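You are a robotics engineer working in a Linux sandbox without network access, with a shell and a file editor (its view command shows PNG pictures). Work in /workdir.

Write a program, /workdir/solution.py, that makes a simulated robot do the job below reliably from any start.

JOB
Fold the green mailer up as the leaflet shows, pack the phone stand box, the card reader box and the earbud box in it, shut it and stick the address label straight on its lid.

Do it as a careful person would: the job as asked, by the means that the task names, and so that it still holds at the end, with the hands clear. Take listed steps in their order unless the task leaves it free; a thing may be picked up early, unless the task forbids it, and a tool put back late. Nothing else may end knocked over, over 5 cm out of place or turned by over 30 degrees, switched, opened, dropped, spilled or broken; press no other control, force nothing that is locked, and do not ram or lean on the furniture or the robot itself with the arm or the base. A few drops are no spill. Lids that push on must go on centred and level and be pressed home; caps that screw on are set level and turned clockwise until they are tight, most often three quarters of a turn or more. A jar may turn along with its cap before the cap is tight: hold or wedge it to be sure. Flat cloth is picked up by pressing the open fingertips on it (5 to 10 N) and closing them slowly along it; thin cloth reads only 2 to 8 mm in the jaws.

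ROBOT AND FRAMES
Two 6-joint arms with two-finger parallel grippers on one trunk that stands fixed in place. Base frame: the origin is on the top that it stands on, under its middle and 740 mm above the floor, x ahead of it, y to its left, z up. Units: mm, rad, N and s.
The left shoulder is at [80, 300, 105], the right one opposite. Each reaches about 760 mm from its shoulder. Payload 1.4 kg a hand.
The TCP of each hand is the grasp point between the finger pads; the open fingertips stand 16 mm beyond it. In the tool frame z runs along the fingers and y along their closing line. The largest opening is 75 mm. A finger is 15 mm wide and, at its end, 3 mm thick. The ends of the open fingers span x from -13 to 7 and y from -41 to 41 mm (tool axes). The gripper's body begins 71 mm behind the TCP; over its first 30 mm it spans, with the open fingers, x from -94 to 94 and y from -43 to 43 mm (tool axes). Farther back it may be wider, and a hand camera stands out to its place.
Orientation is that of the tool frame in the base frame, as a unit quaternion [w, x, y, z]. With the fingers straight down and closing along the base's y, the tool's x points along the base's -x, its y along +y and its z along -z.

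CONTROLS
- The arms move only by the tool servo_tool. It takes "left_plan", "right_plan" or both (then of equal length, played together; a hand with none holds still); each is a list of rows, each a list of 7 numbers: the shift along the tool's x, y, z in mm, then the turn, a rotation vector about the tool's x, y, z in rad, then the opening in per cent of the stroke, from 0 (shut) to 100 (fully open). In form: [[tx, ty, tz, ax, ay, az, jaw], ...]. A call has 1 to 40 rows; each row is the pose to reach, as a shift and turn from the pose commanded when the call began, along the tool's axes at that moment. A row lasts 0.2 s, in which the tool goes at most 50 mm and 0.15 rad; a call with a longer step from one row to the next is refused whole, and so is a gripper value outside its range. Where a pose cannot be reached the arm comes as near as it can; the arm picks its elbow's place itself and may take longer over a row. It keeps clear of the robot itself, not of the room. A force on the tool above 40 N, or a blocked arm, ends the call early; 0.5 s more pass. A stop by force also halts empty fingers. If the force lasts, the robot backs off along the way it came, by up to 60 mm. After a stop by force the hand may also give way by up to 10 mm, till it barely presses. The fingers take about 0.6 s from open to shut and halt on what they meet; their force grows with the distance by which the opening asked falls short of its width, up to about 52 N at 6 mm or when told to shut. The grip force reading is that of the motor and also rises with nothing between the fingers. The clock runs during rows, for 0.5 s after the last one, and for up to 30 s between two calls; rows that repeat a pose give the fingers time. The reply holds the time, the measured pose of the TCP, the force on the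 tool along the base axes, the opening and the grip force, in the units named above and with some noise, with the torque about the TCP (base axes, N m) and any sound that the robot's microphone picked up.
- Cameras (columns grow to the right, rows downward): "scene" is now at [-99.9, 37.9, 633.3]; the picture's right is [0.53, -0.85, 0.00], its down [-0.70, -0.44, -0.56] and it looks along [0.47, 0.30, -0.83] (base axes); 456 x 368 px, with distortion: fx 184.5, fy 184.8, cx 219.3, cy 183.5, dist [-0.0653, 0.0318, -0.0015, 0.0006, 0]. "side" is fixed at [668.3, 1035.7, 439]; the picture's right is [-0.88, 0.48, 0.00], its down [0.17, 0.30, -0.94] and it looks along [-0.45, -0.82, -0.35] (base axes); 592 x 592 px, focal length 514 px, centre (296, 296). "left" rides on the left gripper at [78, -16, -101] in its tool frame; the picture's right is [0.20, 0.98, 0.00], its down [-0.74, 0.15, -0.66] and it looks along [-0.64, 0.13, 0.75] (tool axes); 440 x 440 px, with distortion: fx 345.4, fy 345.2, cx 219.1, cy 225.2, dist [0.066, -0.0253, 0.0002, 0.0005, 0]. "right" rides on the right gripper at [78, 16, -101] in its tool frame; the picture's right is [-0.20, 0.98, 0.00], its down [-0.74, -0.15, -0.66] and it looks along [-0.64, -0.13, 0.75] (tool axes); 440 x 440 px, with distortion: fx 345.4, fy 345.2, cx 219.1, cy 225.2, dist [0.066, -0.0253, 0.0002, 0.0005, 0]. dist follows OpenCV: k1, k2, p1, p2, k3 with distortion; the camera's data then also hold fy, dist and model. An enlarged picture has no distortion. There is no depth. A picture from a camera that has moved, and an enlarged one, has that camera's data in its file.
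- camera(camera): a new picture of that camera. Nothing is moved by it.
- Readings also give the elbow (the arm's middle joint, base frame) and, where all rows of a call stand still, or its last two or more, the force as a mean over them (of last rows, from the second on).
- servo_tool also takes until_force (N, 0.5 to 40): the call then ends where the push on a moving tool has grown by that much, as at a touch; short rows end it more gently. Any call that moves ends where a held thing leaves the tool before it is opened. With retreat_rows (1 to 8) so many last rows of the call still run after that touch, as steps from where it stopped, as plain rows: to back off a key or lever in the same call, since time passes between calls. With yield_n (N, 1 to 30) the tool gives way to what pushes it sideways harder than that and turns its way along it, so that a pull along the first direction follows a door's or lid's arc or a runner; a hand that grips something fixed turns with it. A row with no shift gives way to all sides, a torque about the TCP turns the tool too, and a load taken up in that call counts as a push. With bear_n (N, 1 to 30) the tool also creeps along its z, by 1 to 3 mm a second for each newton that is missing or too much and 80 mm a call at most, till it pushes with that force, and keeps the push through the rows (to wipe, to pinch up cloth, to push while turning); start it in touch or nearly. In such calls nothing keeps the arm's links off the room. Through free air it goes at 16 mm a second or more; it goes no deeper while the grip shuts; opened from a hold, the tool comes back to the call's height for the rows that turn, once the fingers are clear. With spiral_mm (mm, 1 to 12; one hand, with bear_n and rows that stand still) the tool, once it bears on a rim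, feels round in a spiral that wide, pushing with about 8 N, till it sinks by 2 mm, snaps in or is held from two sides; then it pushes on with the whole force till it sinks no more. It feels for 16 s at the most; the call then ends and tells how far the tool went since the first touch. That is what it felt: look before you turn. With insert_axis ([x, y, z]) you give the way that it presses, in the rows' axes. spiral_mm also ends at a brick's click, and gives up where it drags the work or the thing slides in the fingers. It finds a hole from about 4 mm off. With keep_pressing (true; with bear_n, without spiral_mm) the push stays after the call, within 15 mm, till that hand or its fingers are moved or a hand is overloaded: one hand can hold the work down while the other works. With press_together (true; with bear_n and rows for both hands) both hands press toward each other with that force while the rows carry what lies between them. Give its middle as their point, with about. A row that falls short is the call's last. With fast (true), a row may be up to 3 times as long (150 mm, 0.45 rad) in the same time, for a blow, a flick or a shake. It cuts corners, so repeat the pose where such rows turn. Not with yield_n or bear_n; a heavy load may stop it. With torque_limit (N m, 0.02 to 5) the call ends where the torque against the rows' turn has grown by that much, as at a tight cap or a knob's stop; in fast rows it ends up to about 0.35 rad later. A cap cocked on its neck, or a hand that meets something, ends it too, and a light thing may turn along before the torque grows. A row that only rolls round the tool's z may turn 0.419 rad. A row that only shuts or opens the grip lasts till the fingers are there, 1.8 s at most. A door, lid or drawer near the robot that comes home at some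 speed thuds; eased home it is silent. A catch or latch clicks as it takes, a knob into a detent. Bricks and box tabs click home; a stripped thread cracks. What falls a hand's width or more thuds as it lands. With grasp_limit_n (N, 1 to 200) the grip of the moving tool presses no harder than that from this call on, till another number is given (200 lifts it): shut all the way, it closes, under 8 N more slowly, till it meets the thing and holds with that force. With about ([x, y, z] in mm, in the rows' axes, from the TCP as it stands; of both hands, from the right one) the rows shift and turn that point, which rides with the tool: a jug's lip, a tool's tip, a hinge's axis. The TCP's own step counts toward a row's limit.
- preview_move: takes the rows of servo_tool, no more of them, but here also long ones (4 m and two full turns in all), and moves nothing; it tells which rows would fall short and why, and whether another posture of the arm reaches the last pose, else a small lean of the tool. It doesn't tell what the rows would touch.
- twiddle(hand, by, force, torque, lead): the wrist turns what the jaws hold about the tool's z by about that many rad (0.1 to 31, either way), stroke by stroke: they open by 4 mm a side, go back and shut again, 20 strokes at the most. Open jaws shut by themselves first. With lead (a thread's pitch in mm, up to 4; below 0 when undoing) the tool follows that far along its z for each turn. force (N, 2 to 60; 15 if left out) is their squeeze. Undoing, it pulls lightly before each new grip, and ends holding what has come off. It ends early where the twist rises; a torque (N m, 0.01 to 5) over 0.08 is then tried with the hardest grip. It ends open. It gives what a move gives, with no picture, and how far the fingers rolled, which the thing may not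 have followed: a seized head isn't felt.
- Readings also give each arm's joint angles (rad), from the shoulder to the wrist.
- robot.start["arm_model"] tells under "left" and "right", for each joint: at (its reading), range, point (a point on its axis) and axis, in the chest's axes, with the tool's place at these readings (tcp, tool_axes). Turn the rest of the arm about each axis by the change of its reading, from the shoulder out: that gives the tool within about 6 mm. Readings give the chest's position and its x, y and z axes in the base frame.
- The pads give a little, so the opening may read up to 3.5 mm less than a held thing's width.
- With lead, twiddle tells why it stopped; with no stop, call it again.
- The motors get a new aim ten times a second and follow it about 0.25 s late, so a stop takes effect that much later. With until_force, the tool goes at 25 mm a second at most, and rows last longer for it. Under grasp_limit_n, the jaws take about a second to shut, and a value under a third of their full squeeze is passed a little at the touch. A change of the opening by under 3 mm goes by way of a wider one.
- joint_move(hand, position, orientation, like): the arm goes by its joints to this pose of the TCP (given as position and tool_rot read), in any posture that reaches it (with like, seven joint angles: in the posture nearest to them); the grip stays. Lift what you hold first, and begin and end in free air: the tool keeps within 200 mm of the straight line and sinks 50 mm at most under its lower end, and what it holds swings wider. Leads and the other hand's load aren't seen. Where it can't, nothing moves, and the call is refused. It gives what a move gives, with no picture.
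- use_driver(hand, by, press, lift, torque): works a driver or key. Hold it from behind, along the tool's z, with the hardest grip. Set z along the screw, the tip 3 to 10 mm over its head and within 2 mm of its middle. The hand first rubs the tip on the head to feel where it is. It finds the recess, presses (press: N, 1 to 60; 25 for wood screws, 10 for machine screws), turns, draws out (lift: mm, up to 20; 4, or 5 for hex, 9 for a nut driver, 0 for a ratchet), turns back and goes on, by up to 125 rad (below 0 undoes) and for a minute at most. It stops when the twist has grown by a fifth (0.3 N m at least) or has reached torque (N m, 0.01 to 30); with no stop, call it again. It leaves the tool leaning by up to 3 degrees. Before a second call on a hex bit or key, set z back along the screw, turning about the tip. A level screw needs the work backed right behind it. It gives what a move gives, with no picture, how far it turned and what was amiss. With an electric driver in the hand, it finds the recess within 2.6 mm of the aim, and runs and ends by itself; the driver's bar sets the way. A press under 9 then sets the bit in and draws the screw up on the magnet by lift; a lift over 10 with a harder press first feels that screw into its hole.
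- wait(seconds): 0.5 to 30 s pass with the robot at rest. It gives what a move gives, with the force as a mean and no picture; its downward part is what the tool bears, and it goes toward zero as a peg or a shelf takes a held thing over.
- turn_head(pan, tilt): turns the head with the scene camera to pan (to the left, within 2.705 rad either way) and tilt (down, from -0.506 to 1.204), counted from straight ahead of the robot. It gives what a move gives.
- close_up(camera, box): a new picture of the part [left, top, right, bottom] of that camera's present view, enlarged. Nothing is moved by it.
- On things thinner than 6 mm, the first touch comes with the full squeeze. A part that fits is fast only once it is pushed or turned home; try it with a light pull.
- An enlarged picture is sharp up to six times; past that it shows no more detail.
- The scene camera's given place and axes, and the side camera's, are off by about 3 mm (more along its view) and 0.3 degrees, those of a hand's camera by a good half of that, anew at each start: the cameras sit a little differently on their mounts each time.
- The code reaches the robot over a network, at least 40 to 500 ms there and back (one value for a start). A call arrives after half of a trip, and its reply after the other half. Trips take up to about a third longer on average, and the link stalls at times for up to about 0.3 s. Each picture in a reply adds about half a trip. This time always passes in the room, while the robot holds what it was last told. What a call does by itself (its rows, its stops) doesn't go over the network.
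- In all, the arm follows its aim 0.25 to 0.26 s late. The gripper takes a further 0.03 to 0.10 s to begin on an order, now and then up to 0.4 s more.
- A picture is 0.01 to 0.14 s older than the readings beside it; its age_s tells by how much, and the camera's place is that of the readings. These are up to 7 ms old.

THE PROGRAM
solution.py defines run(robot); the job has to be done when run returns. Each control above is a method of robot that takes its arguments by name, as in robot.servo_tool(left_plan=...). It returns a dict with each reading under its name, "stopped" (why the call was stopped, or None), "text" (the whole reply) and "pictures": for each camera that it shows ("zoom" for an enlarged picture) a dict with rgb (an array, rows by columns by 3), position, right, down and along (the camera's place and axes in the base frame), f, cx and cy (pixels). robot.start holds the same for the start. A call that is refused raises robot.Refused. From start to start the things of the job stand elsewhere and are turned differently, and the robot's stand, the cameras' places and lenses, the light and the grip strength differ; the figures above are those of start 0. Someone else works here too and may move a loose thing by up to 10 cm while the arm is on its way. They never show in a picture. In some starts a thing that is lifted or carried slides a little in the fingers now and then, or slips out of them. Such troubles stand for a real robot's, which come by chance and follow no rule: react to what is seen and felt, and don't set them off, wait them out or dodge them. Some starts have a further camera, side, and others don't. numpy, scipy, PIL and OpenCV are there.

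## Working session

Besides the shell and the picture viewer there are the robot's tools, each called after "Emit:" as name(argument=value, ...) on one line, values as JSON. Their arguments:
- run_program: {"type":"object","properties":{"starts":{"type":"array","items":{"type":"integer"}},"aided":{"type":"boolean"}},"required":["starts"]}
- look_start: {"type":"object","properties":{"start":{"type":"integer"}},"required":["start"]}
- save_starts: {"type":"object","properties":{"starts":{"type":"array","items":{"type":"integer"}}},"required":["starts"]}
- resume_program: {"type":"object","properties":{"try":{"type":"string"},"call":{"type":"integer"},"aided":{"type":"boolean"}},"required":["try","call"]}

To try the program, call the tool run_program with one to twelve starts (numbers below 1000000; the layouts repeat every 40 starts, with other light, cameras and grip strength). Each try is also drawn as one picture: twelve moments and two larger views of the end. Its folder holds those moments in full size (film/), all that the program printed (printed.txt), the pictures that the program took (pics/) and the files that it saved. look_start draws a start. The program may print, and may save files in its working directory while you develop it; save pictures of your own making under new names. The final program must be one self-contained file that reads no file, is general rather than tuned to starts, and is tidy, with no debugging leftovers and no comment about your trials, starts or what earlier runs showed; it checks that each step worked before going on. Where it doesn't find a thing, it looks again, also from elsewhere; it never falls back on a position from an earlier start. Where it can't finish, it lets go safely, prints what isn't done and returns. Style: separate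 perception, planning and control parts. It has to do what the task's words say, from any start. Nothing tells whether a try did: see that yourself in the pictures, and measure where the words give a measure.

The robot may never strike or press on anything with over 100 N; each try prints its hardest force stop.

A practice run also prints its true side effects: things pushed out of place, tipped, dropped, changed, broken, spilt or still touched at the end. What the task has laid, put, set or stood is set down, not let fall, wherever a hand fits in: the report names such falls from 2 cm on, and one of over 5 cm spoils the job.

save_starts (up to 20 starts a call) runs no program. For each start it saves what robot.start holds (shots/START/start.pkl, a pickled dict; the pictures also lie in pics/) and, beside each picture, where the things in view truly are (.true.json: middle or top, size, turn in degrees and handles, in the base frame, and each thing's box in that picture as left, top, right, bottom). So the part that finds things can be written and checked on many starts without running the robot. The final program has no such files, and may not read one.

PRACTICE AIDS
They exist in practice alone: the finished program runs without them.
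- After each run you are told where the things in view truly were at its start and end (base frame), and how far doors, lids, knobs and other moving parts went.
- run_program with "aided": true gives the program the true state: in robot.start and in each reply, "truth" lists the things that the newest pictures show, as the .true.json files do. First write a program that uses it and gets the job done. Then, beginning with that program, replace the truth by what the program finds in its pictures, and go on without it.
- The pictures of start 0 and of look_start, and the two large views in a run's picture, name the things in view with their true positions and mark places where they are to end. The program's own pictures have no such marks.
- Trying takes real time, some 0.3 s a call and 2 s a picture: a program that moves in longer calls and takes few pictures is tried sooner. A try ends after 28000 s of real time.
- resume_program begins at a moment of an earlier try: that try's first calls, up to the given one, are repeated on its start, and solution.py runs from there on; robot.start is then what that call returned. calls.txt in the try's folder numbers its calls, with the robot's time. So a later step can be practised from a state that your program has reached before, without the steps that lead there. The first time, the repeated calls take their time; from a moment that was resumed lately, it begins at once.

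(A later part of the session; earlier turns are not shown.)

Emit:
run_program(starts=[120,121,122,128,129,139,142,124,126,133,136,153], aided=true)

```text
start 120: the program ran to its end; ended at 1801 s after 853 calls; force stops 0; side effects: none; picture: runs/090_start120/film.png
truly, at the start (base frame, mm): green mailer middle [305.0, 333.0, 2.0], turned 73.0 degrees; phone stand box middle [251.0, -45.0, 9.0], turned 80.0 degrees; green mailer inside top [301.0, 335.0, 3.0], turned 73.0 degrees; card reader box middle [118.0, 27.0, 9.0], turned 21.0 degrees; earbud box middle [341.0, -77.0, 10.0], turned 153.0 degrees; address label middle [181.0, 617.0, 75.0], turned 76.0 degrees; green mailer front wall middle [394.0, 306.0, 2.0], turned to 0.0 degrees (shut 90.0, open 0.0); green mailer left front ear middle [356.0, 184.0, 2.0], turned to -0.0 degrees (shut 90.0, open 0.0); green mailer right front ear middle [431.0, 428.0, 2.0], turned to -0.0 degrees (shut 90.0, open 0.0); green mailer left outer wall middle [265.0, 203.0, 2.0], turned to 0.0 degrees (shut 90.0, open 0.0); green mailer right outer wall middle [345.0, 463.0, 2.0], turned to 0.0 degrees (shut 90.0, open 0.0); green mailer left wall top middle [254.0, 169.0, 2.0], turned to 0.0 degrees (shut 90.0, open 0.0); green mailer back wall middle [215.0, 361.0, 2.0], turned to -0.0 degrees (shut 90.0, open 0.0); green mailer right wall top middle [355.0, 498.0, 2.0], turned to 0.0 degrees (shut 90.0, open 0.0); green mailer left inner wall middle [244.0, 135.0, 2.0], turned to 0.0 degrees (shut 90.0, open 0.0); green mailer left back ear middle [179.0, 239.0, 2.0], turned to 0.0 degrees (shut 90.0, open 0.0)
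truly, at the end (base frame, mm): green mailer middle [316.0, 22.0, 2.0], turned 70.0 degrees; phone stand box middle [320.0, 19.0, 12.0], turned 70.0 degrees; green mailer inside top [312.0, 23.0, 3.0], turned 70.0 degrees; card reader box middle [321.0, 22.0, 29.0], turned -110.0 degrees; earbud box middle [321.0, 17.0, 47.0], turned 70.0 degrees; address label middle [323.0, 39.0, 66.0], turned -109.0 degrees; green mailer right wall top middle [350.0, 116.0, 67.0], turned to 81.6 degrees (shut 90.0, open 0.0); green mailer lid middle [316.0, 22.0, 64.0], turned to 91.0 degrees (shut 90.0, open 0.0); green mailer right lid wing middle [346.0, 105.0, 40.0], turned to 99.6 degrees (shut 90.0, open 0.0); green mailer right inner wall middle [349.0, 113.0, 36.0], turned to 97.7 degrees (shut 90.0, open 0.0); green mailer right outer wall middle [351.0, 119.0, 34.0], turned to 89.6 degrees (shut 90.0, open 0.0); green mailer right back ear middle [319.0, 127.0, 32.0], turned to 89.6 degrees (shut 90.0, open 0.0); green mailer right front ear middle [383.0, 104.0, 33.0], turned to 89.5 degrees (shut 90.0, open 0.0); green mailer back wall middle [259.0, 43.0, 34.0], turned to 91.2 degrees (shut 90.0, open 0.0); green mailer front wall middle [374.0, 1.0, 34.0], turned to 89.1 degrees (shut 90.0, open 0.0); green mailer tuck flap middle [372.0, 2.0, 33.0], turned to 88.6 degrees (shut 90.0, open 0.0)
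truly, parts that move: green mailer front wall turns from 90 (shut) to 0 (open) degrees: 0 at the start, 0 to 153.1 on the way, 89.1 at the end; green mailer left front ear turns from 90 (shut) to 0 (open) degrees: -0 at the start, -47.8 to 127.5 on the way, 89.5 at the end; green mailer right front ear turns from 90 (shut) to 0 (open) degrees: -0 at the start, -47.8 to 138.6 on the way, 89.5 at the end; green mailer left outer wall turns from 90 (shut) to 0 (open) degrees: 0 at the start, -1.6 to 90.5 on the way, 89.6 at the end; green mailer right outer wall turns from 90 (shut) to 0 (open) degrees: 0 at the start, -0.5 to 90.4 on the way, 89.6 at the end; green mailer left wall top turns from 90 (shut) to 0 (open) degrees: 0 at the start, -4.5 to 93.6 on the way, 90.4 at the end; green mailer back wall turns from 90 (shut) to 0 (open) degrees: -0 at the start, -0.1 to 146.4 on the way, 91.2 at the end; green mailer right wall top turns from 90 (shut) to 0 (open) degrees: 0 at the start, -0.9 to 82.6 on the way, 81.6 at the end

start 121: the program ran to its end; ended at 1766 s after 894 calls; force stops 0; side effects: none; picture: runs/090_start121/film.png
truly, at the start (base frame, mm): green mailer middle [309.0, 278.0, 2.0], turned 90.0 degrees; phone stand box middle [315.0, -124.0, 9.0], turned -80.0 degrees; green mailer inside top [305.0, 278.0, 3.0], turned 90.0 degrees; card reader box middle [234.0, -48.0, 9.0], turned -116.0 degrees; earbud box middle [400.0, -55.0, 10.0], turned 57.0 degrees; address label middle [56.0, 488.0, 75.0], turned 68.0 degrees; green mailer front wall middle [403.0, 279.0, 2.0], turned to 0.0 degrees (shut 90.0, open 0.0); green mailer right front ear middle [401.0, 406.0, 2.0], turned to -0.0 degrees (shut 90.0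, open 0.0); green mailer left front ear middle [402.0, 151.0, 2.0], turned to -0.0 degrees (shut 90.0, open 0.0); green mailer right outer wall middle [308.0, 414.0, 2.0], turned to 0.0 degrees (shut 90.0, open 0.0); green mailer left outer wall middle [310.0, 142.0, 2.0], turned to 0.0 degrees (shut 90.0, open 0.0); green mailer right wall top middle [308.0, 450.0, 2.0], turned to 0.0 degrees (shut 90.0, open 0.0); green mailer back wall middle [215.0, 277.0, 2.0], turned to -0.0 degrees (shut 90.0, open 0.0); green mailer left wall top middle [310.0, 106.0, 2.0], turned to 0.0 degrees (shut 90.0, open 0.0); green mailer right inner wall middle [308.0, 485.0, 2.0], turned to 0.0 degrees (shut 90.0, open 0.0); green mailer right back ear middle [216.0, 405.0, 2.0], turned to 0.0 degrees (shut 90.0, open 0.0)
truly, at the end (base frame, mm): green mailer middle [318.0, 17.0, 2.0], turned 72.0 degrees; phone stand box middle [326.0, 18.0, 12.0], turned 72.0 degrees; green mailer inside top [314.0, 18.0, 3.0], turned 72.0 degrees; card reader box middle [327.0, 14.0, 29.0], turned 72.0 degrees; earbud box middle [326.0, 15.0, 47.0], turned 162.0 degrees; address label middle [346.0, 89.0, 73.0], turned -53.0 degrees; green mailer right wall top middle [349.0, 112.0, 67.0], turned to 89.3 degrees (shut 90.0, open 0.0); green mailer left wall top middle [286.0, -78.0, 67.0], turned to 81.8 degrees (shut 90.0, open 0.0); green mailer lid middle [317.0, 17.0, 64.0], turned to 91.0 degrees (shut 90.0, open 0.0); green mailer right lid wing middle [344.0, 101.0, 40.0], turned to 100.6 degrees (shut 90.0, open 0.0); green mailer left lid wing middle [290.0, -66.0, 40.0], turned to 100.0 degrees (shut 90.0, open 0.0); green mailer right inner wall middle [347.0, 109.0, 35.0], turned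 to 90.1 degrees (shut 90.0, open 0.0); green mailer right outer wall middle [350.0, 116.0, 34.0], turned to 89.6 degrees (shut 90.0, open 0.0); green mailer left front ear middle [320.0, -89.0, 34.0], turned to 89.5 degrees (shut 90.0, open 0.0); green mailer right back ear middle [317.0, 123.0, 32.0], turned to 89.6 degrees (shut 90.0, open 0.0); green mailer left inner wall middle [288.0, -74.0, 36.0], turned to 97.5 degrees (shut 90.0, open 0.0)
truly, parts that move: green mailer front wall turns from 90 (shut) to 0 (open) degrees: 0 at the start, 0 to 152.8 on the way, 88.3 at the end; green mailer right front ear turns from 90 (shut) to 0 (open) degrees: -0 at the start, -46.6 to 138.6 on the way, 89.5 at the end; green mailer left front ear turns from 90 (shut) to 0 (open) degrees: -0 at the start, -46.6 to 138.8 on the way, 89.5 at the end; green mailer right outer wall turns from 90 (shut) to 0 (open) degrees: 0 at the start, -0.1 to 90.4 on the way, 89.6 at the end; green mailer left outer wall turns from 90 (shut) to 0 (open) degrees: 0 at the start, -0.7 to 90.5 on the way, 89.6 at the end; green mailer right wall top turns from 90 (shut) to 0 (open) degrees: 0 at the start, -0.8 to 91.1 on the way, 89.3 at the end; green mailer back wall turns from 90 (shut) to 0 (open) degrees: -0 at the start, -0.1 to 146.5 on the way, 91.2 at the end; green mailer left wall top turns from 90 (shut) to 0 (open) degrees: 0 at the start, -4.6 to 83.2 on the way, 81.8 at the end

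start 122: the program ran to its end; ended at 2332 s after 1141 calls; force stops 0; side effects: none; picture: runs/090_start122/film.png
truly, at the start (base frame, mm): green mailer middle [241.0, 241.0, 2.0], turned 75.0 degrees; phone stand box middle [167.0, -166.0, 9.0], turned -65.0 degrees; green mailer inside top [237.0, 242.0, 3.0], turned 75.0 degrees; card reader box middle [320.0, -130.0, 9.0], turned -102.0 degrees; earbud box middle [287.0, -17.0, 10.0], turned -89.0 degrees; address label middle [13.0, 563.0, 75.0], turned 64.0 degrees; green mailer right front ear middle [363.0, 341.0, 2.0], turned to -0.0 degrees (shut 90.0, open 0.0); green mailer front wall middle [332.0, 217.0, 2.0], turned to 0.0 degrees (shut 90.0, open 0.0); green mailer right outer wall middle [276.0, 372.0, 2.0], turned to 0.0 degrees (shut 90.0, open 0.0); green mailer right wall top middle [285.0, 407.0, 2.0], turned to 0.0 degrees (shut 90.0, open 0.0); green mailer right inner wall middle [294.0, 441.0, 2.0], turned to 0.0 degrees (shut 90.0, open 0.0); green mailer left front ear middle [298.0, 94.0, 2.0], turned to -0.0 degrees (shut 90.0, open 0.0); green mailer right back ear middle [184.0, 388.0, 2.0], turned to 0.0 degrees (shut 90.0, open 0.0); green mailer back wall middle [150.0, 265.0, 2.0], turned to -0.0 degrees (shut 90.0, open 0.0); green mailer left outer wall middle [206.0, 109.0, 2.0], turned to 0.0 degrees (shut 90.0, open 0.0); green mailer left wall top middle [197.0, 75.0, 2.0], turned to 0.0 degrees (shut 90.0, open 0.0)
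truly, at the end (base frame, mm): green mailer middle [297.0, 25.0, 2.0], turned 78.0 degrees; phone stand box middle [305.0, 26.0, 12.0], turned 78.0 degrees; green mailer inside top [293.0, 26.0, 3.0], turned 78.0 degrees; card reader box middle [307.0, 21.0, 29.0], turned -101.0 degrees; earbud box middle [304.0, 22.0, 47.0], turned -11.0 degrees; address label middle [318.0, 86.0, 71.0], turned -62.0 degrees; label feeder middle [359.0, 305.0, 38.0], turned -26.0 degrees; green mailer front wall middle [358.0, 12.0, 34.0], turned to 89.1 degrees (shut 90.0, open 0.0); green mailer tuck flap middle [355.0, 12.0, 33.0], turned to 88.6 degrees (shut 90.0, open 0.0); green mailer lid middle [297.0, 25.0, 64.0], turned to 91.0 degrees (shut 90.0, open 0.0); green mailer left wall top middle [277.0, -73.0, 67.0], turned to 90.6 degrees (shut 90.0, open 0.0); green mailer left front ear middle [310.0, -80.0, 33.0], turned to 89.5 degrees (shut 90.0, open 0.0); green mailer right wall top middle [318.0, 123.0, 66.0], turned to 92.1 degrees (shut 90.0, open 0.0); green mailer left lid wing middle [279.0, -62.0, 40.0], turned to 98.7 degrees (shut 90.0, open 0.0); green mailer right front ear middle [352.0, 115.0, 33.0], turned to 89.5 degrees (shut 90.0, open 0.0); green mailer left inner wall middle [277.0, -70.0, 34.0], turned to 88.8 degrees (shut 90.0, open 0.0)
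truly, parts that move: green mailer right front ear turns from 90 (shut) to 0 (open) degrees: -0 at the start, -45.8 to 141.5 on the way, 89.5 at the end; green mailer front wall turns from 90 (shut) to 0 (open) degrees: 0 at the start, 0 to 152.6 on the way, 89.1 at the end; green mailer right outer wall turns from 90 (shut) to 0 (open) degrees: 0 at the start, -0.6 to 90.4 on the way, 89.6 at the end; green mailer right wall top turns from 90 (shut) to 0 (open) degrees: 0 at the start, -0.4 to 94 on the way, 92.1 at the end; green mailer right inner wall turns from 90 (shut) to 0 (open) degrees: 0 at the start, -0.4 to 134.4 on the way, 87.3 at the end; green mailer left front ear turns from 90 (shut) to 0 (open) degrees: -0 at the start, -45.8 to 140.4 on the way, 89.5 at the end; green mailer right back ear turns from 90 (shut) to 0 (open) degrees: 0 at the start, -20.3 to 137.6 on the way, 89.6 at the end; green mailer back wall turns from 90 (shut) to 0 (open) degrees: -0 at the start, -0.1 to 144.8 on the way, 91.2 at the end
TimeoutError('cap')

start 128: the program ran to its end; ended at 822 s after 376 calls; force stops 0; side effects: order on the floor; picture: runs/090_start128/film.png
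truly, at the start (base frame, mm): green mailer middle [255.0, 320.0, 2.0], turned 97.0 degrees; phone stand box middle [244.0, -102.0, 9.0], turned -62.0 degrees; green mailer inside top [251.0, 319.0, 3.0], turned 97.0 degrees; card reader box middle [127.0, 15.0, 9.0], turned -16.0 degrees; earbud box middle [312.0, -212.0, 10.0], turned 75.0 degrees; address label middle [156.0, 555.0, 75.0], turned 72.0 degrees; green mailer front wall middle [348.0, 332.0, 2.0], turned to 0.0 degrees (shut 90.0, open 0.0); green mailer left front ear middle [364.0, 205.0, 2.0], turned to 0.0 degrees (shut 90.0, open 0.0); green mailer left outer wall middle [273.0, 185.0, 2.0], turned to -0.0 degrees (shut 90.0, open 0.0); green mailer right front ear middle [331.0, 458.0, 2.0], turned to -0.0 degrees (shut 90.0, open 0.0); green mailer left wall top middle [278.0, 149.0, 2.0], turned to -0.0 degrees (shut 90.0, open 0.0); green mailer left inner wall middle [282.0, 114.0, 2.0], turned to 0.0 degrees (shut 90.0, open 0.0); green mailer right outer wall middle [238.0, 454.0, 2.0], turned to 0.0 degrees (shut 90.0, open 0.0); green mailer back wall middle [162.0, 307.0, 2.0], turned to -0.0 degrees (shut 90.0, open 0.0); green mailer left back ear middle [180.0, 181.0, 2.0], turned to 0.0 degrees (shut 90.0, open 0.0); green mailer right wall top middle [233.0, 490.0, 2.0], turned to 0.0 degrees (shut 90.0, open 0.0)
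truly, at the end (base frame, mm): green mailer middle [448.0, -189.0, -738.0], turned 84.0 degrees; phone stand box middle [272.0, -425.0, 9.0], turned 45.0 degrees; green mailer inside top [444.0, -188.0, -737.0], turned 84.0 degrees; card reader box middle [301.0, 626.0, 9.0], turned 135.0 degrees; address label middle [156.0, 555.0, 75.0], turned 72.0 degrees
truly, parts that move: green mailer front wall turns from 90 (shut) to 0 (open) degrees: 0 at the start, 0 to 148.3 on the way, 85.2 at the end; green mailer left front ear turns from 90 (shut) to 0 (open) degrees: 0 at the start, -27.8 to 140.7 on the way, 83.3 at the end; green mailer left outer wall turns from 90 (shut) to 0 (open) degrees: -0 at the start, -0.1 to 2.2 on the way, 0.1 at the end; green mailer right front ear turns from 90 (shut) to 0 (open) degrees: -0 at the start, -27.8 to -0 on the way, -13.2 at the end; green mailer left wall top turns from 90 (shut) to 0 (open) degrees: -0 at the start, -1.5 to 1.2 on the way, -1.3 at the end; green mailer left inner wall turns from 90 (shut) to 0 (open) degrees: 0 at the start, 0 to 55.3 on the way, 19.6 at the end; green mailer right outer wall turns from 90 (shut) to 0 (open) degrees: 0 at the start, -0.2 to 0.8 on the way, 0 at the end; green mailer back wall turns from 90 (shut) to 0 (open) degrees: -0 at the start, -0.1 to 147.7 on the way, 71.1 at the end
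Trouble('turn_ear failed')

start 129: the program ran to its end; ended at 2207 s after 1189 calls; force stops 0; side effects: order label is still touched; picture: runs/090_start129/film.png
truly, at the start (base frame, mm): green mailer middle [296.0, 206.0, 2.0], turned 77.0 degrees; phone stand box middle [236.0, -88.0, 9.0], turned -79.0 degrees; green mailer inside top [292.0, 207.0, 3.0], turned 77.0 degrees; card reader box middle [102.0, -4.0, 9.0], turned 67.0 degrees; earbud box middle [354.0, -126.0, 10.0], turned -66.0 degrees; address label middle [48.0, 491.0, 75.0], turned 83.0 degrees; green mailer right front ear middle [415.0, 308.0, 2.0], turned to -0.0 degrees (shut 90.0, open 0.0); green mailer right outer wall middle [327.0, 338.0, 2.0], turned to 0.0 degrees (shut 90.0, open 0.0); green mailer right wall top middle [336.0, 373.0, 2.0], turned to 0.0 degrees (shut 90.0, open 0.0); green mailer front wall middle [387.0, 184.0, 2.0], turned to 0.0 degrees (shut 90.0, open 0.0); green mailer right inner wall middle [344.0, 407.0, 2.0], turned to 0.0 degrees (shut 90.0, open 0.0); green mailer right back ear middle [235.0, 351.0, 2.0], turned to 0.0 degrees (shut 90.0, open 0.0); green mailer back wall middle [204.0, 228.0, 2.0], turned to -0.0 degrees (shut 90.0, open 0.0); green mailer left front ear middle [356.0, 60.0, 2.0], turned to -0.0 degrees (shut 90.0, open 0.0); green mailer left outer wall middle [264.0, 74.0, 2.0], turned to 0.0 degrees (shut 90.0, open 0.0); green mailer right lid wing middle [141.0, 362.0, 2.0], turned to 0.0 degrees (shut 90.0, open 0.0)
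truly, at the end (base frame, mm): green mailer middle [315.0, 19.0, 2.0], turned 68.0 degrees; phone stand box middle [322.0, 18.0, 12.0], turned 68.0 degrees; green mailer inside top [311.0, 20.0, 3.0], turned 68.0 degrees; card reader box middle [321.0, 17.0, 29.0], turned 68.0 degrees; earbud box middle [323.0, 19.0, 47.0], turned -22.0 degrees; address label middle [541.0, 301.0, 458.0], turned 1.0 degrees; green mailer front wall middle [372.0, -4.0, 34.0], turned to 89.1 degrees (shut 90.0, open 0.0); green mailer tuck flap middle [370.0, -3.0, 33.0], turned to 88.6 degrees (shut 90.0, open 0.0); green mailer right front ear middle [384.0, 99.0, 33.0], turned to 89.5 degrees (shut 90.0, open 0.0); green mailer right wall top middle [352.0, 112.0, 66.0], turned to 91.3 degrees (shut 90.0, open 0.0); green mailer lid middle [315.0, 19.0, 64.0], turned to 91.0 degrees (shut 90.0, open 0.0); green mailer right lid wing middle [347.0, 101.0, 40.0], turned to 99.6 degrees (shut 90.0, open 0.0); green mailer right inner wall middle [350.0, 108.0, 34.0], turned to 88.1 degrees (shut 90.0, open 0.0); green mailer right outer wall middle [353.0, 115.0, 34.0], turned to 89.6 degrees (shut 90.0, open 0.0); green mailer left front ear middle [310.0, -87.0, 33.0], turned to 89.6 degrees (shut 90.0, open 0.0); green mailer left wall top middle [278.0, -74.0, 67.0], turned to 78.9 degrees (shut 90.0, open 0.0)
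truly, parts that move: green mailer right front ear turns from 90 (shut) to 0 (open) degrees: -0 at the start, -48.1 to 138.2 on the way, 89.5 at the end; green mailer right outer wall turns from 90 (shut) to 0 (open) degrees: 0 at the start, -0.5 to 90.4 on the way, 89.6 at the end; green mailer right wall top turns from 90 (shut) to 0 (open) degrees: 0 at the start, -0.5 to 93.3 on the way, 91.3 at the end; green mailer front wall turns from 90 (shut) to 0 (open) degrees: 0 at the start, 0 to 153.2 on the way, 89.1 at the end; green mailer right inner wall turns from 90 (shut) to 0 (open) degrees: 0 at the start, -1.2 to 137.2 on the way, 88.1 at the end; green mailer right back ear turns from 90 (shut) to 0 (open) degrees: 0 at the start, -22.8 to 137.8 on the way, 89.6 at the end; green mailer back wall turns from 90 (shut) to 0 (open) degrees: -0 at the start, -0.1 to 145.8 on the way, 91.2 at the end; green mailer left front ear turns from 90 (shut) to 0 (open) degrees: -0 at the start, -48.1 to 136.6 on the way, 89.6 at the end
Trouble('stick_label failed')

start 139: the program ran to its end; ended at 1886 s after 895 calls; force stops 0; side effects: none; picture: runs/090_start139/film.png
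truly, at the start (base frame, mm): green mailer middle [265.0, 278.0, 2.0], turned 56.0 degrees; phone stand box middle [124.0, -19.0, 9.0], turned -31.0 degrees; green mailer inside top [262.0, 281.0, 3.0], turned 56.0 degrees; card reader box middle [339.0, 24.0, 9.0], turned -150.0 degrees; earbud box middle [204.0, -138.0, 10.0], turned -5.0 degrees; address label middle [259.0, 563.0, 75.0], turned 53.0 degrees; green mailer right front ear middle [413.0, 332.0, 2.0], turned to -0.0 degrees (shut 90.0, open 0.0); green mailer front wall middle [343.0, 226.0, 2.0], turned to 0.0 degrees (shut 90.0, open 0.0); green mailer right outer wall middle [341.0, 391.0, 2.0], turned to 0.0 degrees (shut 90.0, open 0.0); green mailer right wall top middle [361.0, 421.0, 2.0], turned to 0.0 degrees (shut 90.0, open 0.0); green mailer right inner wall middle [381.0, 450.0, 2.0], turned to 0.0 degrees (shut 90.0, open 0.0); green mailer right back ear middle [260.0, 436.0, 2.0], turned to 0.0 degrees (shut 90.0, open 0.0); green mailer back wall middle [187.0, 331.0, 2.0], turned to -0.0 degrees (shut 90.0, open 0.0); green mailer left front ear middle [271.0, 121.0, 2.0], turned to -0.0 degrees (shut 90.0, open 0.0); green mailer left outer wall middle [189.0, 166.0, 2.0], turned to 0.0 degrees (shut 90.0, open 0.0); green mailer left wall top middle [169.0, 136.0, 2.0], turned to 0.0 degrees (shut 90.0, open 0.0)
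truly, at the end (base frame, mm): green mailer middle [313.0, 17.0, 2.0], turned 71.0 degrees; phone stand box middle [321.0, 16.0, 12.0], turned 71.0 degrees; card reader box middle [321.0, 15.0, 29.0], turned -109.0 degrees; earbud box middle [317.0, 13.0, 47.0], turned 72.0 degrees; address label middle [320.0, 37.0, 66.0], turned -108.0 degrees; green mailer right wall top middle [345.0, 112.0, 67.0], turned to 89.8 degrees (shut 90.0, open 0.0); green mailer lid middle [313.0, 17.0, 64.0], turned to 91.0 degrees (shut 90.0, open 0.0); green mailer right lid wing middle [341.0, 101.0, 40.0], turned to 99.3 degrees (shut 90.0, open 0.0); green mailer right inner wall middle [344.0, 109.0, 35.0], turned to 89.5 degrees (shut 90.0, open 0.0); green mailer right outer wall middle [347.0, 115.0, 34.0], turned to 89.6 degrees (shut 90.0, open 0.0); green mailer right back ear middle [314.0, 123.0, 32.0], turned to 89.6 degrees (shut 90.0, open 0.0); green mailer right front ear middle [378.0, 101.0, 33.0], turned to 89.5 degrees (shut 90.0, open 0.0); green mailer back wall middle [256.0, 37.0, 34.0], turned to 91.2 degrees (shut 90.0, open 0.0); green mailer front wall middle [372.0, -3.0, 34.0], turned to 89.1 degrees (shut 90.0, open 0.0); green mailer tuck flap middle [369.0, -2.0, 33.0], turned to 88.6 degrees (shut 90.0, open 0.0); green mailer left wall top middle [281.0, -77.0, 67.0], turned to 85.6 degrees (shut 90.0, open 0.0)
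truly, parts that move: green mailer right front ear turns from 90 (shut) to 0 (open) degrees: -0 at the start, -27.8 to 137.3 on the way, 89.5 at the end; green mailer front wall turns from 90 (shut) to 0 (open) degrees: 0 at the start, 0 to 148.3 on the way, 89.1 at the end; green mailer right outer wall turns from 90 (shut) to 0 (open) degrees: 0 at the start, -0.6 to 90.4 on the way, 89.6 at the end; green mailer right wall top turns from 90 (shut) to 0 (open) degrees: 0 at the start, -0.6 to 91.5 on the way, 89.8 at the end; green mailer right inner wall turns from 90 (shut) to 0 (open) degrees: 0 at the start, 0 to 137.3 on the way, 89.5 at the end; green mailer right back ear turns from 90 (shut) to 0 (open) degrees: 0 at the start, -27.8 to 140 on the way, 89.6 at the end; green mailer back wall turns from 90 (shut) to 0 (open) degrees: -0 at the start, -0.1 to 147.5 on the way, 91.2 at the end; green mailer left front ear turns from 90 (shut) to 0 (open) degrees: -0 at the start, -27.8 to 135.3 on the way, 89.5 at the end

start 142: the program ran to its end; ended at 2334 s after 1081 calls; force stops 0; side effects: none; picture: runs/090_start142/film.png
truly, at the start (base frame, mm): green mailer middle [253.0, 215.0, 2.0], turned 64.0 degrees; phone stand box middle [353.0, -51.0, 9.0], turned 75.0 degrees; green mailer inside top [249.0, 217.0, 3.0], turned 64.0 degrees; card reader box middle [119.0, -59.0, 9.0], turned 28.0 degrees; earbud box middle [301.0, -240.0, 10.0], turned 61.0 degrees; address label middle [156.0, 536.0, 75.0], turned 57.0 degrees; green mailer right front ear middle [392.0, 288.0, 2.0], turned to -0.0 degrees (shut 90.0, open 0.0); green mailer right outer wall middle [313.0, 337.0, 2.0], turned to 0.0 degrees (shut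 90.0, open 0.0); green mailer right wall top middle [329.0, 369.0, 2.0], turned to 0.0 degrees (shut 90.0, open 0.0); green mailer right inner wall middle [345.0, 400.0, 2.0], turned to 0.0 degrees (shut 90.0, open 0.0); green mailer front wall middle [337.0, 173.0, 2.0], turned to 0.0 degrees (shut 90.0, open 0.0); green mailer right back ear middle [226.0, 370.0, 2.0], turned to 0.0 degrees (shut 90.0, open 0.0); green mailer back wall middle [168.0, 257.0, 2.0], turned to -0.0 degrees (shut 90.0, open 0.0); green mailer left front ear middle [279.0, 59.0, 2.0], turned to -0.0 degrees (shut 90.0, open 0.0); green mailer right lid wing middle [136.0, 402.0, 2.0], turned to 0.0 degrees (shut 90.0, open 0.0); green mailer left outer wall middle [192.0, 93.0, 2.0], turned to 0.0 degrees (shut 90.0, open 0.0)
truly, at the end (base frame, mm): green mailer middle [315.0, 18.0, 2.0], turned 70.0 degrees; phone stand box middle [324.0, 11.0, 12.0], turned 69.0 degrees; green mailer inside top [312.0, 19.0, 3.0], turned 70.0 degrees; card reader box middle [325.0, 12.0, 29.0], turned -110.0 degrees; earbud box middle [324.0, 13.0, 47.0], turned 161.0 degrees; address label middle [150.0, 532.0, 76.0], turned 57.0 degrees; green mailer lid middle [315.0, 18.0, 64.0], turned to 91.0 degrees (shut 90.0, open 0.0); green mailer left wall top middle [281.0, -76.0, 67.0], turned to 86.1 degrees (shut 90.0, open 0.0); green mailer left lid wing middle [285.0, -64.0, 40.0], turned to 99.8 degrees (shut 90.0, open 0.0); green mailer tuck flap middle [371.0, -2.0, 33.0], turned to 88.6 degrees (shut 90.0, open 0.0); green mailer front wall middle [374.0, -3.0, 34.0], turned to 89.1 degrees (shut 90.0, open 0.0); green mailer left inner wall middle [282.0, -72.0, 35.0], turned to 93.3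 degrees (shut 90.0, open 0.0); green mailer left outer wall middle [280.0, -79.0, 34.0], turned to 89.6 degrees (shut 90.0, open 0.0); green mailer left front ear middle [313.0, -88.0, 33.0], turned to 89.5 degrees (shut 90.0, open 0.0); green mailer back wall middle [258.0, 39.0, 34.0], turned to 91.2 degrees (shut 90.0, open 0.0); green mailer left back ear middle [250.0, -64.0, 32.0], turned to 89.6 degrees (shut 90.0, open 0.0)
truly, parts that move: green mailer right front ear turns from 90 (shut) to 0 (open) degrees: -0 at the start, -27.8 to 139.8 on the way, 89.5 at the end; green mailer right outer wall turns from 90 (shut) to 0 (open) degrees: 0 at the start, -0.7 to 90.4 on the way, 89.6 at the end; green mailer right wall top turns from 90 (shut) to 0 (open) degrees: 0 at the start, -1.2 to 85.9 on the way, 85.2 at the end; green mailer right inner wall turns from 90 (shut) to 0 (open) degrees: 0 at the start, -0.5 to 135.8 on the way, 94.2 at the end; green mailer front wall turns from 90 (shut) to 0 (open) degrees: 0 at the start, 0 to 148 on the way, 89.1 at the end; green mailer right back ear turns from 90 (shut) to 0 (open) degrees: 0 at the start, -21.3 to 141.6 on the way, 89.6 at the end; green mailer back wall turns from 90 (shut) to 0 (open) degrees: -0 at the start, -0.1 to 145.2 on the way, 91.2 at the end; green mailer left front ear turns from 90 (shut) to 0 (open) degrees: -0 at the start, -27.8 to 125.4 on the way, 89.5 at the end
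TimeoutError('cap')

start 124: the program ran to its end; ended at 587 s after 194 calls; force stops 0; side effects: none; picture: runs/090_start124/film.png
truly, at the start (base frame, mm): green mailer middle [297.0, -255.0, 2.0], turned 111.0 degrees; phone stand box middle [-14.0, -482.0, 9.0], turned -131.0 degrees; green mailer inside top [293.0, -256.0, 3.0], turned 111.0 degrees; card reader box middle [118.0, -570.0, 9.0], turned -115.0 degrees; earbud box middle [243.0, -567.0, 10.0], turned 79.0 degrees; address label middle [275.0, 111.0, 75.0], turned 90.0 degrees; green mailer left front ear middle [428.0, -341.0, 2.0], turned to -0.0 degrees (shut 90.0, open 0.0); green mailer front wall middle [384.0, -222.0, 2.0], turned to 0.0 degrees (shut 90.0, open 0.0); green mailer left outer wall middle [345.0, -382.0, 2.0], turned to 0.0 degrees (shut 90.0, open 0.0); green mailer left wall top middle [357.0, -415.0, 2.0], turned to 0.0 degrees (shut 90.0, open 0.0); green mailer left inner wall middle [370.0, -448.0, 2.0], turned to 0.0 degrees (shut 90.0, open 0.0); green mailer left back ear middle [255.0, -407.0, 2.0], turned to 0.0 degrees (shut 90.0, open 0.0); green mailer back wall middle [208.0, -288.0, 2.0], turned to -0.0 degrees (shut 90.0, open 0.0); green mailer right front ear middle [338.0, -103.0, 2.0], turned to -0.0 degrees (shut 90.0, open 0.0); green mailer right outer wall middle [248.0, -128.0, 2.0], turned to 0.0 degrees (shut 90.0, open 0.0); label feeder middle [238.0, 111.0, 38.0], turned 90.0 degrees
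truly, at the end (base frame, mm): green mailer middle [383.0, -119.0, 27.0], turned 89.0 degrees; phone stand box middle [-14.0, -482.0, 9.0], turned -131.0 degrees; green mailer inside top [379.0, -119.0, 27.0], turned 89.0 degrees; card reader box middle [118.0, -570.0, 9.0], turned -115.0 degrees; earbud box middle [243.0, -567.0, 10.0], turned 79.0 degrees; address label middle [275.0, 111.0, 75.0], turned 90.0 degrees; green mailer right front ear middle [436.0, 7.0, 83.0], turned to -1.1 degrees (shut 90.0, open 0.0); green mailer front wall middle [432.0, -120.0, 84.0], turned to 78.2 degrees (shut 90.0, open 0.0); green mailer right inner wall middle [385.0, 87.0, 35.0], turned to 17.2 degrees (shut 90.0, open 0.0); green mailer right wall top middle [387.0, 53.0, 27.0], turned to -1.4 degrees (shut 90.0, open 0.0); green mailer right outer wall middle [386.0, 17.0, 27.0], turned to -0.0 degrees (shut 90.0, open 0.0); green mailer right back ear middle [299.0, 11.0, 3.0], turned to 0.4 degrees (shut 90.0, open 0.0); label feeder middle [238.0, 111.0, 38.0], turned 90.0 degrees; green mailer left front ear middle [429.0, -248.0, 83.0], turned to -0.9 degrees (shut 90.0, open 0.0); green mailer back wall middle [294.0, -117.0, 2.0], turned to 25.2 degrees (shut 90.0, open 0.0); green mailer right lid wing middle [204.0, 2.0, 3.0], turned to 0.3 degrees (shut 90.0, open 0.0)
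truly, parts that move: green mailer left front ear turns from 90 (shut) to 0 (open) degrees: -0 at the start, -7.6 to -0 on the way, -0.9 at the end; green mailer front wall turns from 90 (shut) to 0 (open) degrees: 0 at the start, 0 to 141.6 on the way, 78.2 at the end; green mailer left outer wall turns from 90 (shut) to 0 (open) degrees: 0 at the start, -0.1 to 2.1 on the way, 0.6 at the end; green mailer left wall top turns from 90 (shut) to 0 (open) degrees: 0 at the start, -0.9 to 2.9 on the way, -0.3 at the end; green mailer left inner wall turns from 90 (shut) to 0 (open) degrees: 0 at the start, 0 to 53.6 on the way, 20.9 at the end; green mailer left back ear turns from 90 (shut) to 0 (open) degrees: 0 at the start, 0 to 1.9 on the way, 1.3 at the end; green mailer back wall turns from 90 (shut) to 0 (open) degrees: -0 at the start, -0.6 to 87.6 on the way, 25.2 at the end; green mailer right front ear turns from 90 (shut) to 0 (open) degrees: -0 at the start, -11.2 to -0 on the way, -1.1 at the end
Trouble('lift_back failed')

start 126: the program ran to its end; ended at 590 s after 179 calls; force stops 0; side effects: none; picture: runs/090_start126/film.png
truly, at the start (base frame, mm): green mailer middle [267.0, -222.0, 2.0], turned 96.0 degrees; phone stand box middle [264.0, -729.0, 9.0], turned -156.0 degrees; green mailer inside top [263.0, -222.0, 3.0], turned 96.0 degrees; card reader box middle [191.0, -574.0, 9.0], turned 16.0 degrees; earbud box middle [30.0, -548.0, 10.0], turned -98.0 degrees; address label middle [233.0, 142.0, 75.0], turned 92.0 degrees; green mailer left front ear middle [372.0, -340.0, 2.0], turned to -0.0 degrees (shut 90.0, open 0.0); green mailer front wall middle [360.0, -213.0, 2.0], turned to 0.0 degrees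 (shut 90.0, open 0.0); green mailer left outer wall middle [281.0, -357.0, 2.0], turned to 0.0 degrees (shut 90.0, open 0.0); green mailer left wall top middle [284.0, -393.0, 2.0], turned to 0.0 degrees (shut 90.0, open 0.0); green mailer left inner wall middle [288.0, -428.0, 2.0], turned to 0.0 degrees (shut 90.0, open 0.0); green mailer right front ear middle [347.0, -86.0, 2.0], turned to -0.0 degrees (shut 90.0, open 0.0); green mailer left back ear middle [187.0, -358.0, 2.0], turned to 0.0 degrees (shut 90.0, open 0.0); green mailer back wall middle [173.0, -231.0, 2.0], turned to -0.0 degrees (shut 90.0, open 0.0); label feeder middle [196.0, 140.0, 38.0], turned 92.0 degrees; green mailer right outer wall middle [254.0, -87.0, 2.0], turned to 0.0 degrees (shut 90.0, open 0.0)
truly, at the end (base frame, mm): green mailer middle [391.0, -117.0, 28.0], turned 88.0 degrees; phone stand box middle [264.0, -729.0, 9.0], turned -156.0 degrees; green mailer inside top [387.0, -116.0, 27.0], turned 88.0 degrees; card reader box middle [191.0, -574.0, 9.0], turned 16.0 degrees; earbud box middle [30.0, -548.0, 10.0], turned -98.0 degrees; address label middle [233.0, 142.0, 75.0], turned 92.0 degrees; green mailer right front ear middle [450.0, 8.0, 85.0], turned to -14.1 degrees (shut 90.0, open 0.0); green mailer front wall middle [438.0, -118.0, 85.0], turned to 80.6 degrees (shut 90.0, open 0.0); green mailer right inner wall middle [393.0, 88.0, 39.0], turned to 22.2 degrees (shut 90.0, open 0.0); green mailer right wall top middle [397.0, 55.0, 28.0], turned to -0.5 degrees (shut 90.0, open 0.0); green mailer right outer wall middle [396.0, 19.0, 28.0], turned to 0.0 degrees (shut 90.0, open 0.0); green mailer right back ear middle [309.0, 14.0, 3.0], turned to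 0.8 degrees (shut 90.0, open 0.0); green mailer left front ear middle [441.0, -245.0, 85.0], turned to -14.1 degrees (shut 90.0, open 0.0); green mailer back wall middle [303.0, -113.0, 2.0], turned to 25.7 degrees (shut 90.0, open 0.0); green mailer right lid wing middle [214.0, 6.0, 3.0], turned to 0.7 degrees (shut 90.0, open 0.0); label feeder middle [196.0, 140.0, 38.0], turned 92.0 degrees
truly, parts that move: green mailer left front ear turns from 90 (shut) to 0 (open) degrees: -0 at the start, -29.2 to -0 on the way, -14.1 at the end; green mailer front wall turns from 90 (shut) to 0 (open) degrees: 0 at the start, 0 to 148.6 on the way, 80.6 at the end; green mailer left outer wall turns from 90 (shut) to 0 (open) degrees: 0 at the start, -0.1 to 1.8 on the way, 0.6 at the end; green mailer left wall top turns from 90 (shut) to 0 (open) degrees: 0 at the start, -0.6 to 2.7 on the way, -0.4 at the end; green mailer left inner wall turns from 90 (shut) to 0 (open) degrees: 0 at the start, 0 to 53.4 on the way, 23.1 at the end; green mailer right front ear turns from 90 (shut) to 0 (open) degrees: -0 at the start, -29.2 to -0 on the way, -14.1 at the end; green mailer left back ear turns from 90 (shut) to 0 (open) degrees: 0 at the start, 0 to 0.8 on the way, 0.8 at the end; green mailer back wall turns from 90 (shut) to 0 (open) degrees: -0 at the start, -0.1 to 87.5 on the way, 25.7 at the end
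Trouble('lift_back failed')

start 133: the program ran to its end; ended at 1707 s after 890 calls; force stops 2, the hardest at 40 N; side effects: none; picture: runs/090_start133/film.png
truly, at the start (base frame, mm): green mailer middle [246.0, 441.0, 2.0], turned -121.0 degrees; phone stand box middle [572.0, 385.0, 9.0], turned -22.0 degrees; green mailer inside top [250.0, 439.0, 3.0], turned -121.0 degrees; card reader box middle [541.0, 518.0, 9.0], turned -108.0 degrees; earbud box middle [430.0, 710.0, 10.0], turned -148.0 degrees; address label middle [141.0, 28.0, 75.0], turned -102.0 degrees; green mailer front wall middle [166.0, 490.0, 2.0], turned to 0.0 degrees (shut 90.0, open 0.0); green mailer left front ear middle [234.0, 598.0, 2.0], turned to -0.0 degrees (shut 90.0, open 0.0); green mailer left outer wall middle [317.0, 557.0, 2.0], turned to 0.0 degrees (shut 90.0, open 0.0); green mailer right front ear middle [101.0, 381.0, 2.0], turned to -0.0 degrees (shut 90.0, open 0.0); green mailer left wall top middle [336.0, 588.0, 2.0], turned to 0.0 degrees (shut 90.0, open 0.0); green mailer left inner wall middle [354.0, 618.0, 2.0], turned to 0.0 degrees (shut 90.0, open 0.0); green mailer right outer wall middle [176.0, 325.0, 2.0], turned to 0.0 degrees (shut 90.0, open 0.0); green mailer back wall middle [327.0, 392.0, 2.0], turned to -0.0 degrees (shut 90.0, open 0.0); green mailer left back ear middle [392.0, 502.0, 2.0], turned to 0.0 degrees (shut 90.0, open 0.0); green mailer right wall top middle [157.0, 294.0, 2.0], turned to 0.0 degrees (shut 90.0, open 0.0)
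truly, at the end (base frame, mm): green mailer middle [357.0, 265.0, 2.0], turned -100.0 degrees; phone stand box middle [546.0, 673.0, 9.0], turned 43.0 degrees; green mailer inside top [361.0, 264.0, 3.0], turned -100.0 degrees; card reader box middle [297.0, -97.0, 9.0], turned 180.0 degrees; earbud box middle [430.0, 710.0, 10.0], turned -148.0 degrees; address label middle [142.0, 26.0, 75.0], turned -105.0 degrees; green mailer tuck flap middle [441.0, 250.0, 214.0], turned to -0.0 degrees (shut 90.0, open 0.0); green mailer right lid wing middle [411.0, 137.0, 127.0], turned to 0.1 degrees (shut 90.0, open 0.0); leaflet middle [580.0, 82.0, 133.0], turned -141.0 degrees; green mailer right inner wall middle [327.0, 94.0, 74.0], turned to 32.3 degrees (shut 90.0, open 0.0); green mailer lid middle [431.0, 252.0, 126.0], turned to -0.2 degrees (shut 90.0, open 0.0); green mailer left lid wing middle [451.0, 366.0, 126.0], turned to -1.3 degrees (shut 90.0, open 0.0); green mailer right wall top middle [330.0, 108.0, 42.0], turned to 1.4 degrees (shut 90.0, open 0.0); green mailer right back ear middle [376.0, 155.0, 35.0], turned to 81.2 degrees (shut 90.0, open 0.0); green mailer right outer wall middle [334.0, 137.0, 21.0], turned to 35.9 degrees (shut 90.0, open 0.0); green mailer right front ear middle [302.0, 168.0, 35.0], turned to 80.8 degrees (shut 90.0, open 0.0)
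truly, parts that move: green mailer front wall turns from 90 (shut) to 0 (open) degrees: 0 at the start, 0 to 152.5 on the way, 83.9 at the end; green mailer left front ear turns from 90 (shut) to 0 (open) degrees: -0 at the start, -45.6 to 133.7 on the way, 89.5 at the end; green mailer left outer wall turns from 90 (shut) to 0 (open) degrees: 0 at the start, -0.1 to 90.4 on the way, 89.6 at the end; green mailer right front ear turns from 90 (shut) to 0 (open) degrees: -0 at the start, -45.6 to 139.3 on the way, 80.8 at the end; green mailer left wall top turns from 90 (shut) to 0 (open) degrees: 0 at the start, -0.4 to 82.6 on the way, 82 at the end; green mailer left inner wall turns from 90 (shut) to 0 (open) degrees: 0 at the start, 0 to 137.2 on the way, 97.3 at the end; green mailer right outer wall turns from 90 (shut) to 0 (open) degrees: 0 at the start, -0.1 to 69.6 on the way, 35.9 at the end; green mailer back wall turns from 90 (shut) to 0 (open) degrees: -0 at the start, -0.1 to 147.2 on the way, 83.9 at the end
Trouble('lock_side failed')

start 136: the program ran to its end; ended at 1267 s after 664 calls; force stops 4, the hardest at 48 N; side effects: none; picture: runs/090_start136/film.png
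truly, at the start (base frame, mm): green mailer middle [243.0, 332.0, 2.0], turned -138.0 degrees; phone stand box middle [584.0, 635.0, 9.0], turned 91.0 degrees; green mailer inside top [246.0, 329.0, 3.0], turned -138.0 degrees; card reader box middle [532.0, 450.0, 9.0], turned 71.0 degrees; earbud box middle [460.0, 531.0, 10.0], turned 114.0 degrees; address label middle [145.0, -31.0, 75.0], turned -174.0 degrees; green mailer left front ear middle [277.0, 486.0, 2.0], turned to -0.0 degrees (shut 90.0, open 0.0); green mailer front wall middle [181.0, 402.0, 2.0], turned to 0.0 degrees (shut 90.0, open 0.0); green mailer left outer wall middle [345.0, 422.0, 2.0], turned to 0.0 degrees (shut 90.0, open 0.0); green mailer left wall top middle [371.0, 446.0, 2.0], turned to 0.0 degrees (shut 90.0, open 0.0); green mailer right front ear middle [86.0, 316.0, 2.0], turned to -0.0 degrees (shut 90.0, open 0.0); label feeder middle [149.0, -68.0, 38.0], turned -174.0 degrees; green mailer left inner wall middle [398.0, 469.0, 2.0], turned to 0.0 degrees (shut 90.0, open 0.0); green mailer right outer wall middle [141.0, 241.0, 2.0], turned to 0.0 degrees (shut 90.0, open 0.0); green mailer left back ear middle [400.0, 347.0, 2.0], turned to 0.0 degrees (shut 90.0, open 0.0); green mailer back wall middle [305.0, 261.0, 2.0], turned to -0.0 degrees (shut 90.0, open 0.0)
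truly, at the end (base frame, mm): green mailer middle [325.0, 12.0, 2.0], turned 92.0 degrees; phone stand box middle [584.0, 635.0, 9.0], turned 91.0 degrees; green mailer inside top [321.0, 12.0, 3.0], turned 92.0 degrees; card reader box middle [399.0, 694.0, 9.0], turned 44.0 degrees; earbud box middle [323.0, 594.0, 10.0], turned 180.0 degrees; address label middle [150.0, -87.0, 75.0], turned 159.0 degrees; green mailer left wall top middle [332.0, -160.0, 2.0], turned to 0.1 degrees (shut 90.0, open 0.0); green mailer left front ear middle [374.0, -106.0, 34.0], turned to 44.4 degrees (shut 90.0, open 0.0); green mailer left inner wall middle [334.0, -192.0, 16.0], turned to 24.7 degrees (shut 90.0, open 0.0); green mailer left outer wall middle [331.0, -124.0, 2.0], turned to 0.6 degrees (shut 90.0, open 0.0); green mailer left back ear middle [284.0, -95.0, 39.0], turned to 78.7 degrees (shut 90.0, open 0.0); green mailer right front ear middle [357.0, 118.0, 34.0], turned to 80.6 degrees (shut 90.0, open 0.0); green mailer front wall middle [389.0, 15.0, 34.0], turned to 86.9 degrees (shut 90.0, open 0.0); green mailer right back ear middle [275.0, 117.0, 39.0], turned to 74.7 degrees (shut 90.0, open 0.0); green mailer right lid wing middle [264.0, 116.0, 122.0], turned to 53.8 degrees (shut 90.0, open 0.0); green mailer left lid wing middle [254.0, -107.0, 124.0], turned to 0.5 degrees (shut 90.0, open 0.0)
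truly, parts that move: green mailer left front ear turns from 90 (shut) to 0 (open) degrees: -0 at the start, -12.1 to 136.2 on the way, 44.4 at the end; green mailer front wall turns from 90 (shut) to 0 (open) degrees: 0 at the start, 0 to 144.1 on the way, 86.9 at the end; green mailer left outer wall turns from 90 (shut) to 0 (open) degrees: 0 at the start, -0.1 to 4.6 on the way, 0.6 at the end; green mailer left wall top turns from 90 (shut) to 0 (open) degrees: 0 at the start, -1.6 to 2.8 on the way, 0.1 at the end; green mailer right front ear turns from 90 (shut) to 0 (open) degrees: -0 at the start, -17.8 to 144.7 on the way, 80.6 at the end; green mailer left inner wall turns from 90 (shut) to 0 (open) degrees: 0 at the start, 0 to 53.7 on the way, 24.7 at the end; green mailer right outer wall turns from 90 (shut) to 0 (open) degrees: 0 at the start, -2.1 to 2 on the way, 0.2 at the end; green mailer left back ear turns from 90 (shut) to 0 (open) degrees: 0 at the start, -27.8 to 134.1 on the way, 78.7 at the end
Trouble('raise_side failed')

start 153: the program ran to its end; ended at 2336 s after 1189 calls; force stops 0; side effects: order buds on the floor; picture: runs/090_start153/film.png
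truly, at the start (base frame, mm): green mailer middle [245.0, 333.0, 2.0], turned -139.0 degrees; phone stand box middle [538.0, 578.0, 9.0], turned -144.0 degrees; green mailer inside top [248.0, 330.0, 3.0], turned -139.0 degrees; card reader box middle [556.0, 397.0, 9.0], turned 56.0 degrees; earbud box middle [437.0, 607.0, 10.0], turned 20.0 degrees; address label middle [147.0, 31.0, 75.0], turned -140.0 degrees; green mailer left front ear middle [280.0, 487.0, 2.0], turned to -0.0 degrees (shut 90.0, open 0.0); green mailer front wall middle [183.0, 403.0, 2.0], turned to 0.0 degrees (shut 90.0, open 0.0); green mailer left outer wall middle [347.0, 423.0, 2.0], turned to 0.0 degrees (shut 90.0, open 0.0); green mailer right front ear middle [88.0, 318.0, 2.0], turned to -0.0 degrees (shut 90.0, open 0.0); green mailer left wall top middle [374.0, 446.0, 2.0], turned to 0.0 degrees (shut 90.0, open 0.0); green mailer left inner wall middle [401.0, 470.0, 2.0], turned to 0.0 degrees (shut 90.0, open 0.0); label feeder middle [170.0, 3.0, 38.0], turned -140.0 degrees; green mailer right outer wall middle [143.0, 243.0, 2.0], turned to 0.0 degrees (shut 90.0, open 0.0); leaflet middle [506.0, 2.0, 133.0], turned -134.0 degrees; green mailer left back ear middle [402.0, 348.0, 2.0], turned to 0.0 degrees (shut 90.0, open 0.0)
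truly, at the end (base frame, mm): green mailer middle [369.0, 189.0, 2.0], turned -57.0 degrees; phone stand box middle [365.0, 186.0, 12.0], turned 123.0 degrees; green mailer inside top [373.0, 191.0, 3.0], turned -57.0 degrees; card reader box middle [365.0, 185.0, 29.0], turned -57.0 degrees; earbud box middle [323.0, 701.0, -730.0], turned 96.0 degrees; address label middle [147.0, 31.0, 75.0], turned -140.0 degrees; green mailer left lid wing middle [370.0, 295.0, 131.0], turned to 97.7 degrees (shut 90.0, open 0.0); green mailer lid middle [438.0, 233.0, 125.0], turned to -6.1 degrees (shut 90.0, open 0.0); green mailer tuck flap middle [454.0, 243.0, 211.0], turned to -0.0 degrees (shut 90.0, open 0.0); green mailer left back ear middle [347.0, 293.0, 36.0], turned to 89.5 degrees (shut 90.0, open 0.0); green mailer left wall top middle [315.0, 273.0, 67.0], turned to 80.9 degrees (shut 90.0, open 0.0); green mailer back wall middle [424.0, 224.0, 34.0], turned to 83.7 degrees (shut 90.0, open 0.0); green mailer left inner wall middle [317.0, 269.0, 36.0], turned to 98.4 degrees (shut 90.0, open 0.0); green mailer left outer wall middle [313.0, 275.0, 34.0], turned to 89.6 degrees (shut 90.0, open 0.0); green mailer left front ear middle [287.0, 254.0, 33.0], turned to 89.5 degrees (shut 90.0, open 0.0); green mailer right lid wing middle [467.0, 144.0, 131.0], turned to 94.4 degrees (shut 90.0, open 0.0)
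truly, parts that move: green mailer left front ear turns from 90 (shut) to 0 (open) degrees: -0 at the start, -44.9 to 139.3 on the way, 89.5 at the end; green mailer front wall turns from 90 (shut) to 0 (open) degrees: 0 at the start, 0 to 152.4 on the way, 90 at the end; green mailer left outer wall turns from 90 (shut) to 0 (open) degrees: 0 at the start, -0.1 to 90.5 on the way, 89.6 at the end; green mailer right front ear turns from 90 (shut) to 0 (open) degrees: -0 at the start, -44.9 to 141.9 on the way, 89.5 at the end; green mailer left wall top turns from 90 (shut) to 0 (open) degrees: 0 at the start, -0.3 to 82.5 on the way, 80.9 at the end; green mailer left inner wall turns from 90 (shut) to 0 (open) degrees: 0 at the start, -0.1 to 136.1 on the way, 98.4 at the end; green mailer right outer wall turns from 90 (shut) to 0 (open) degrees: 0 at the start, -0.1 to 90.5 on the way, 89.6 at the end; green mailer left back ear turns from 90 (shut) to 0 (open) degrees: 0 at the start, -21.7 to 138.2 on the way, 89.5 at the end
TimeoutError('cap')
```

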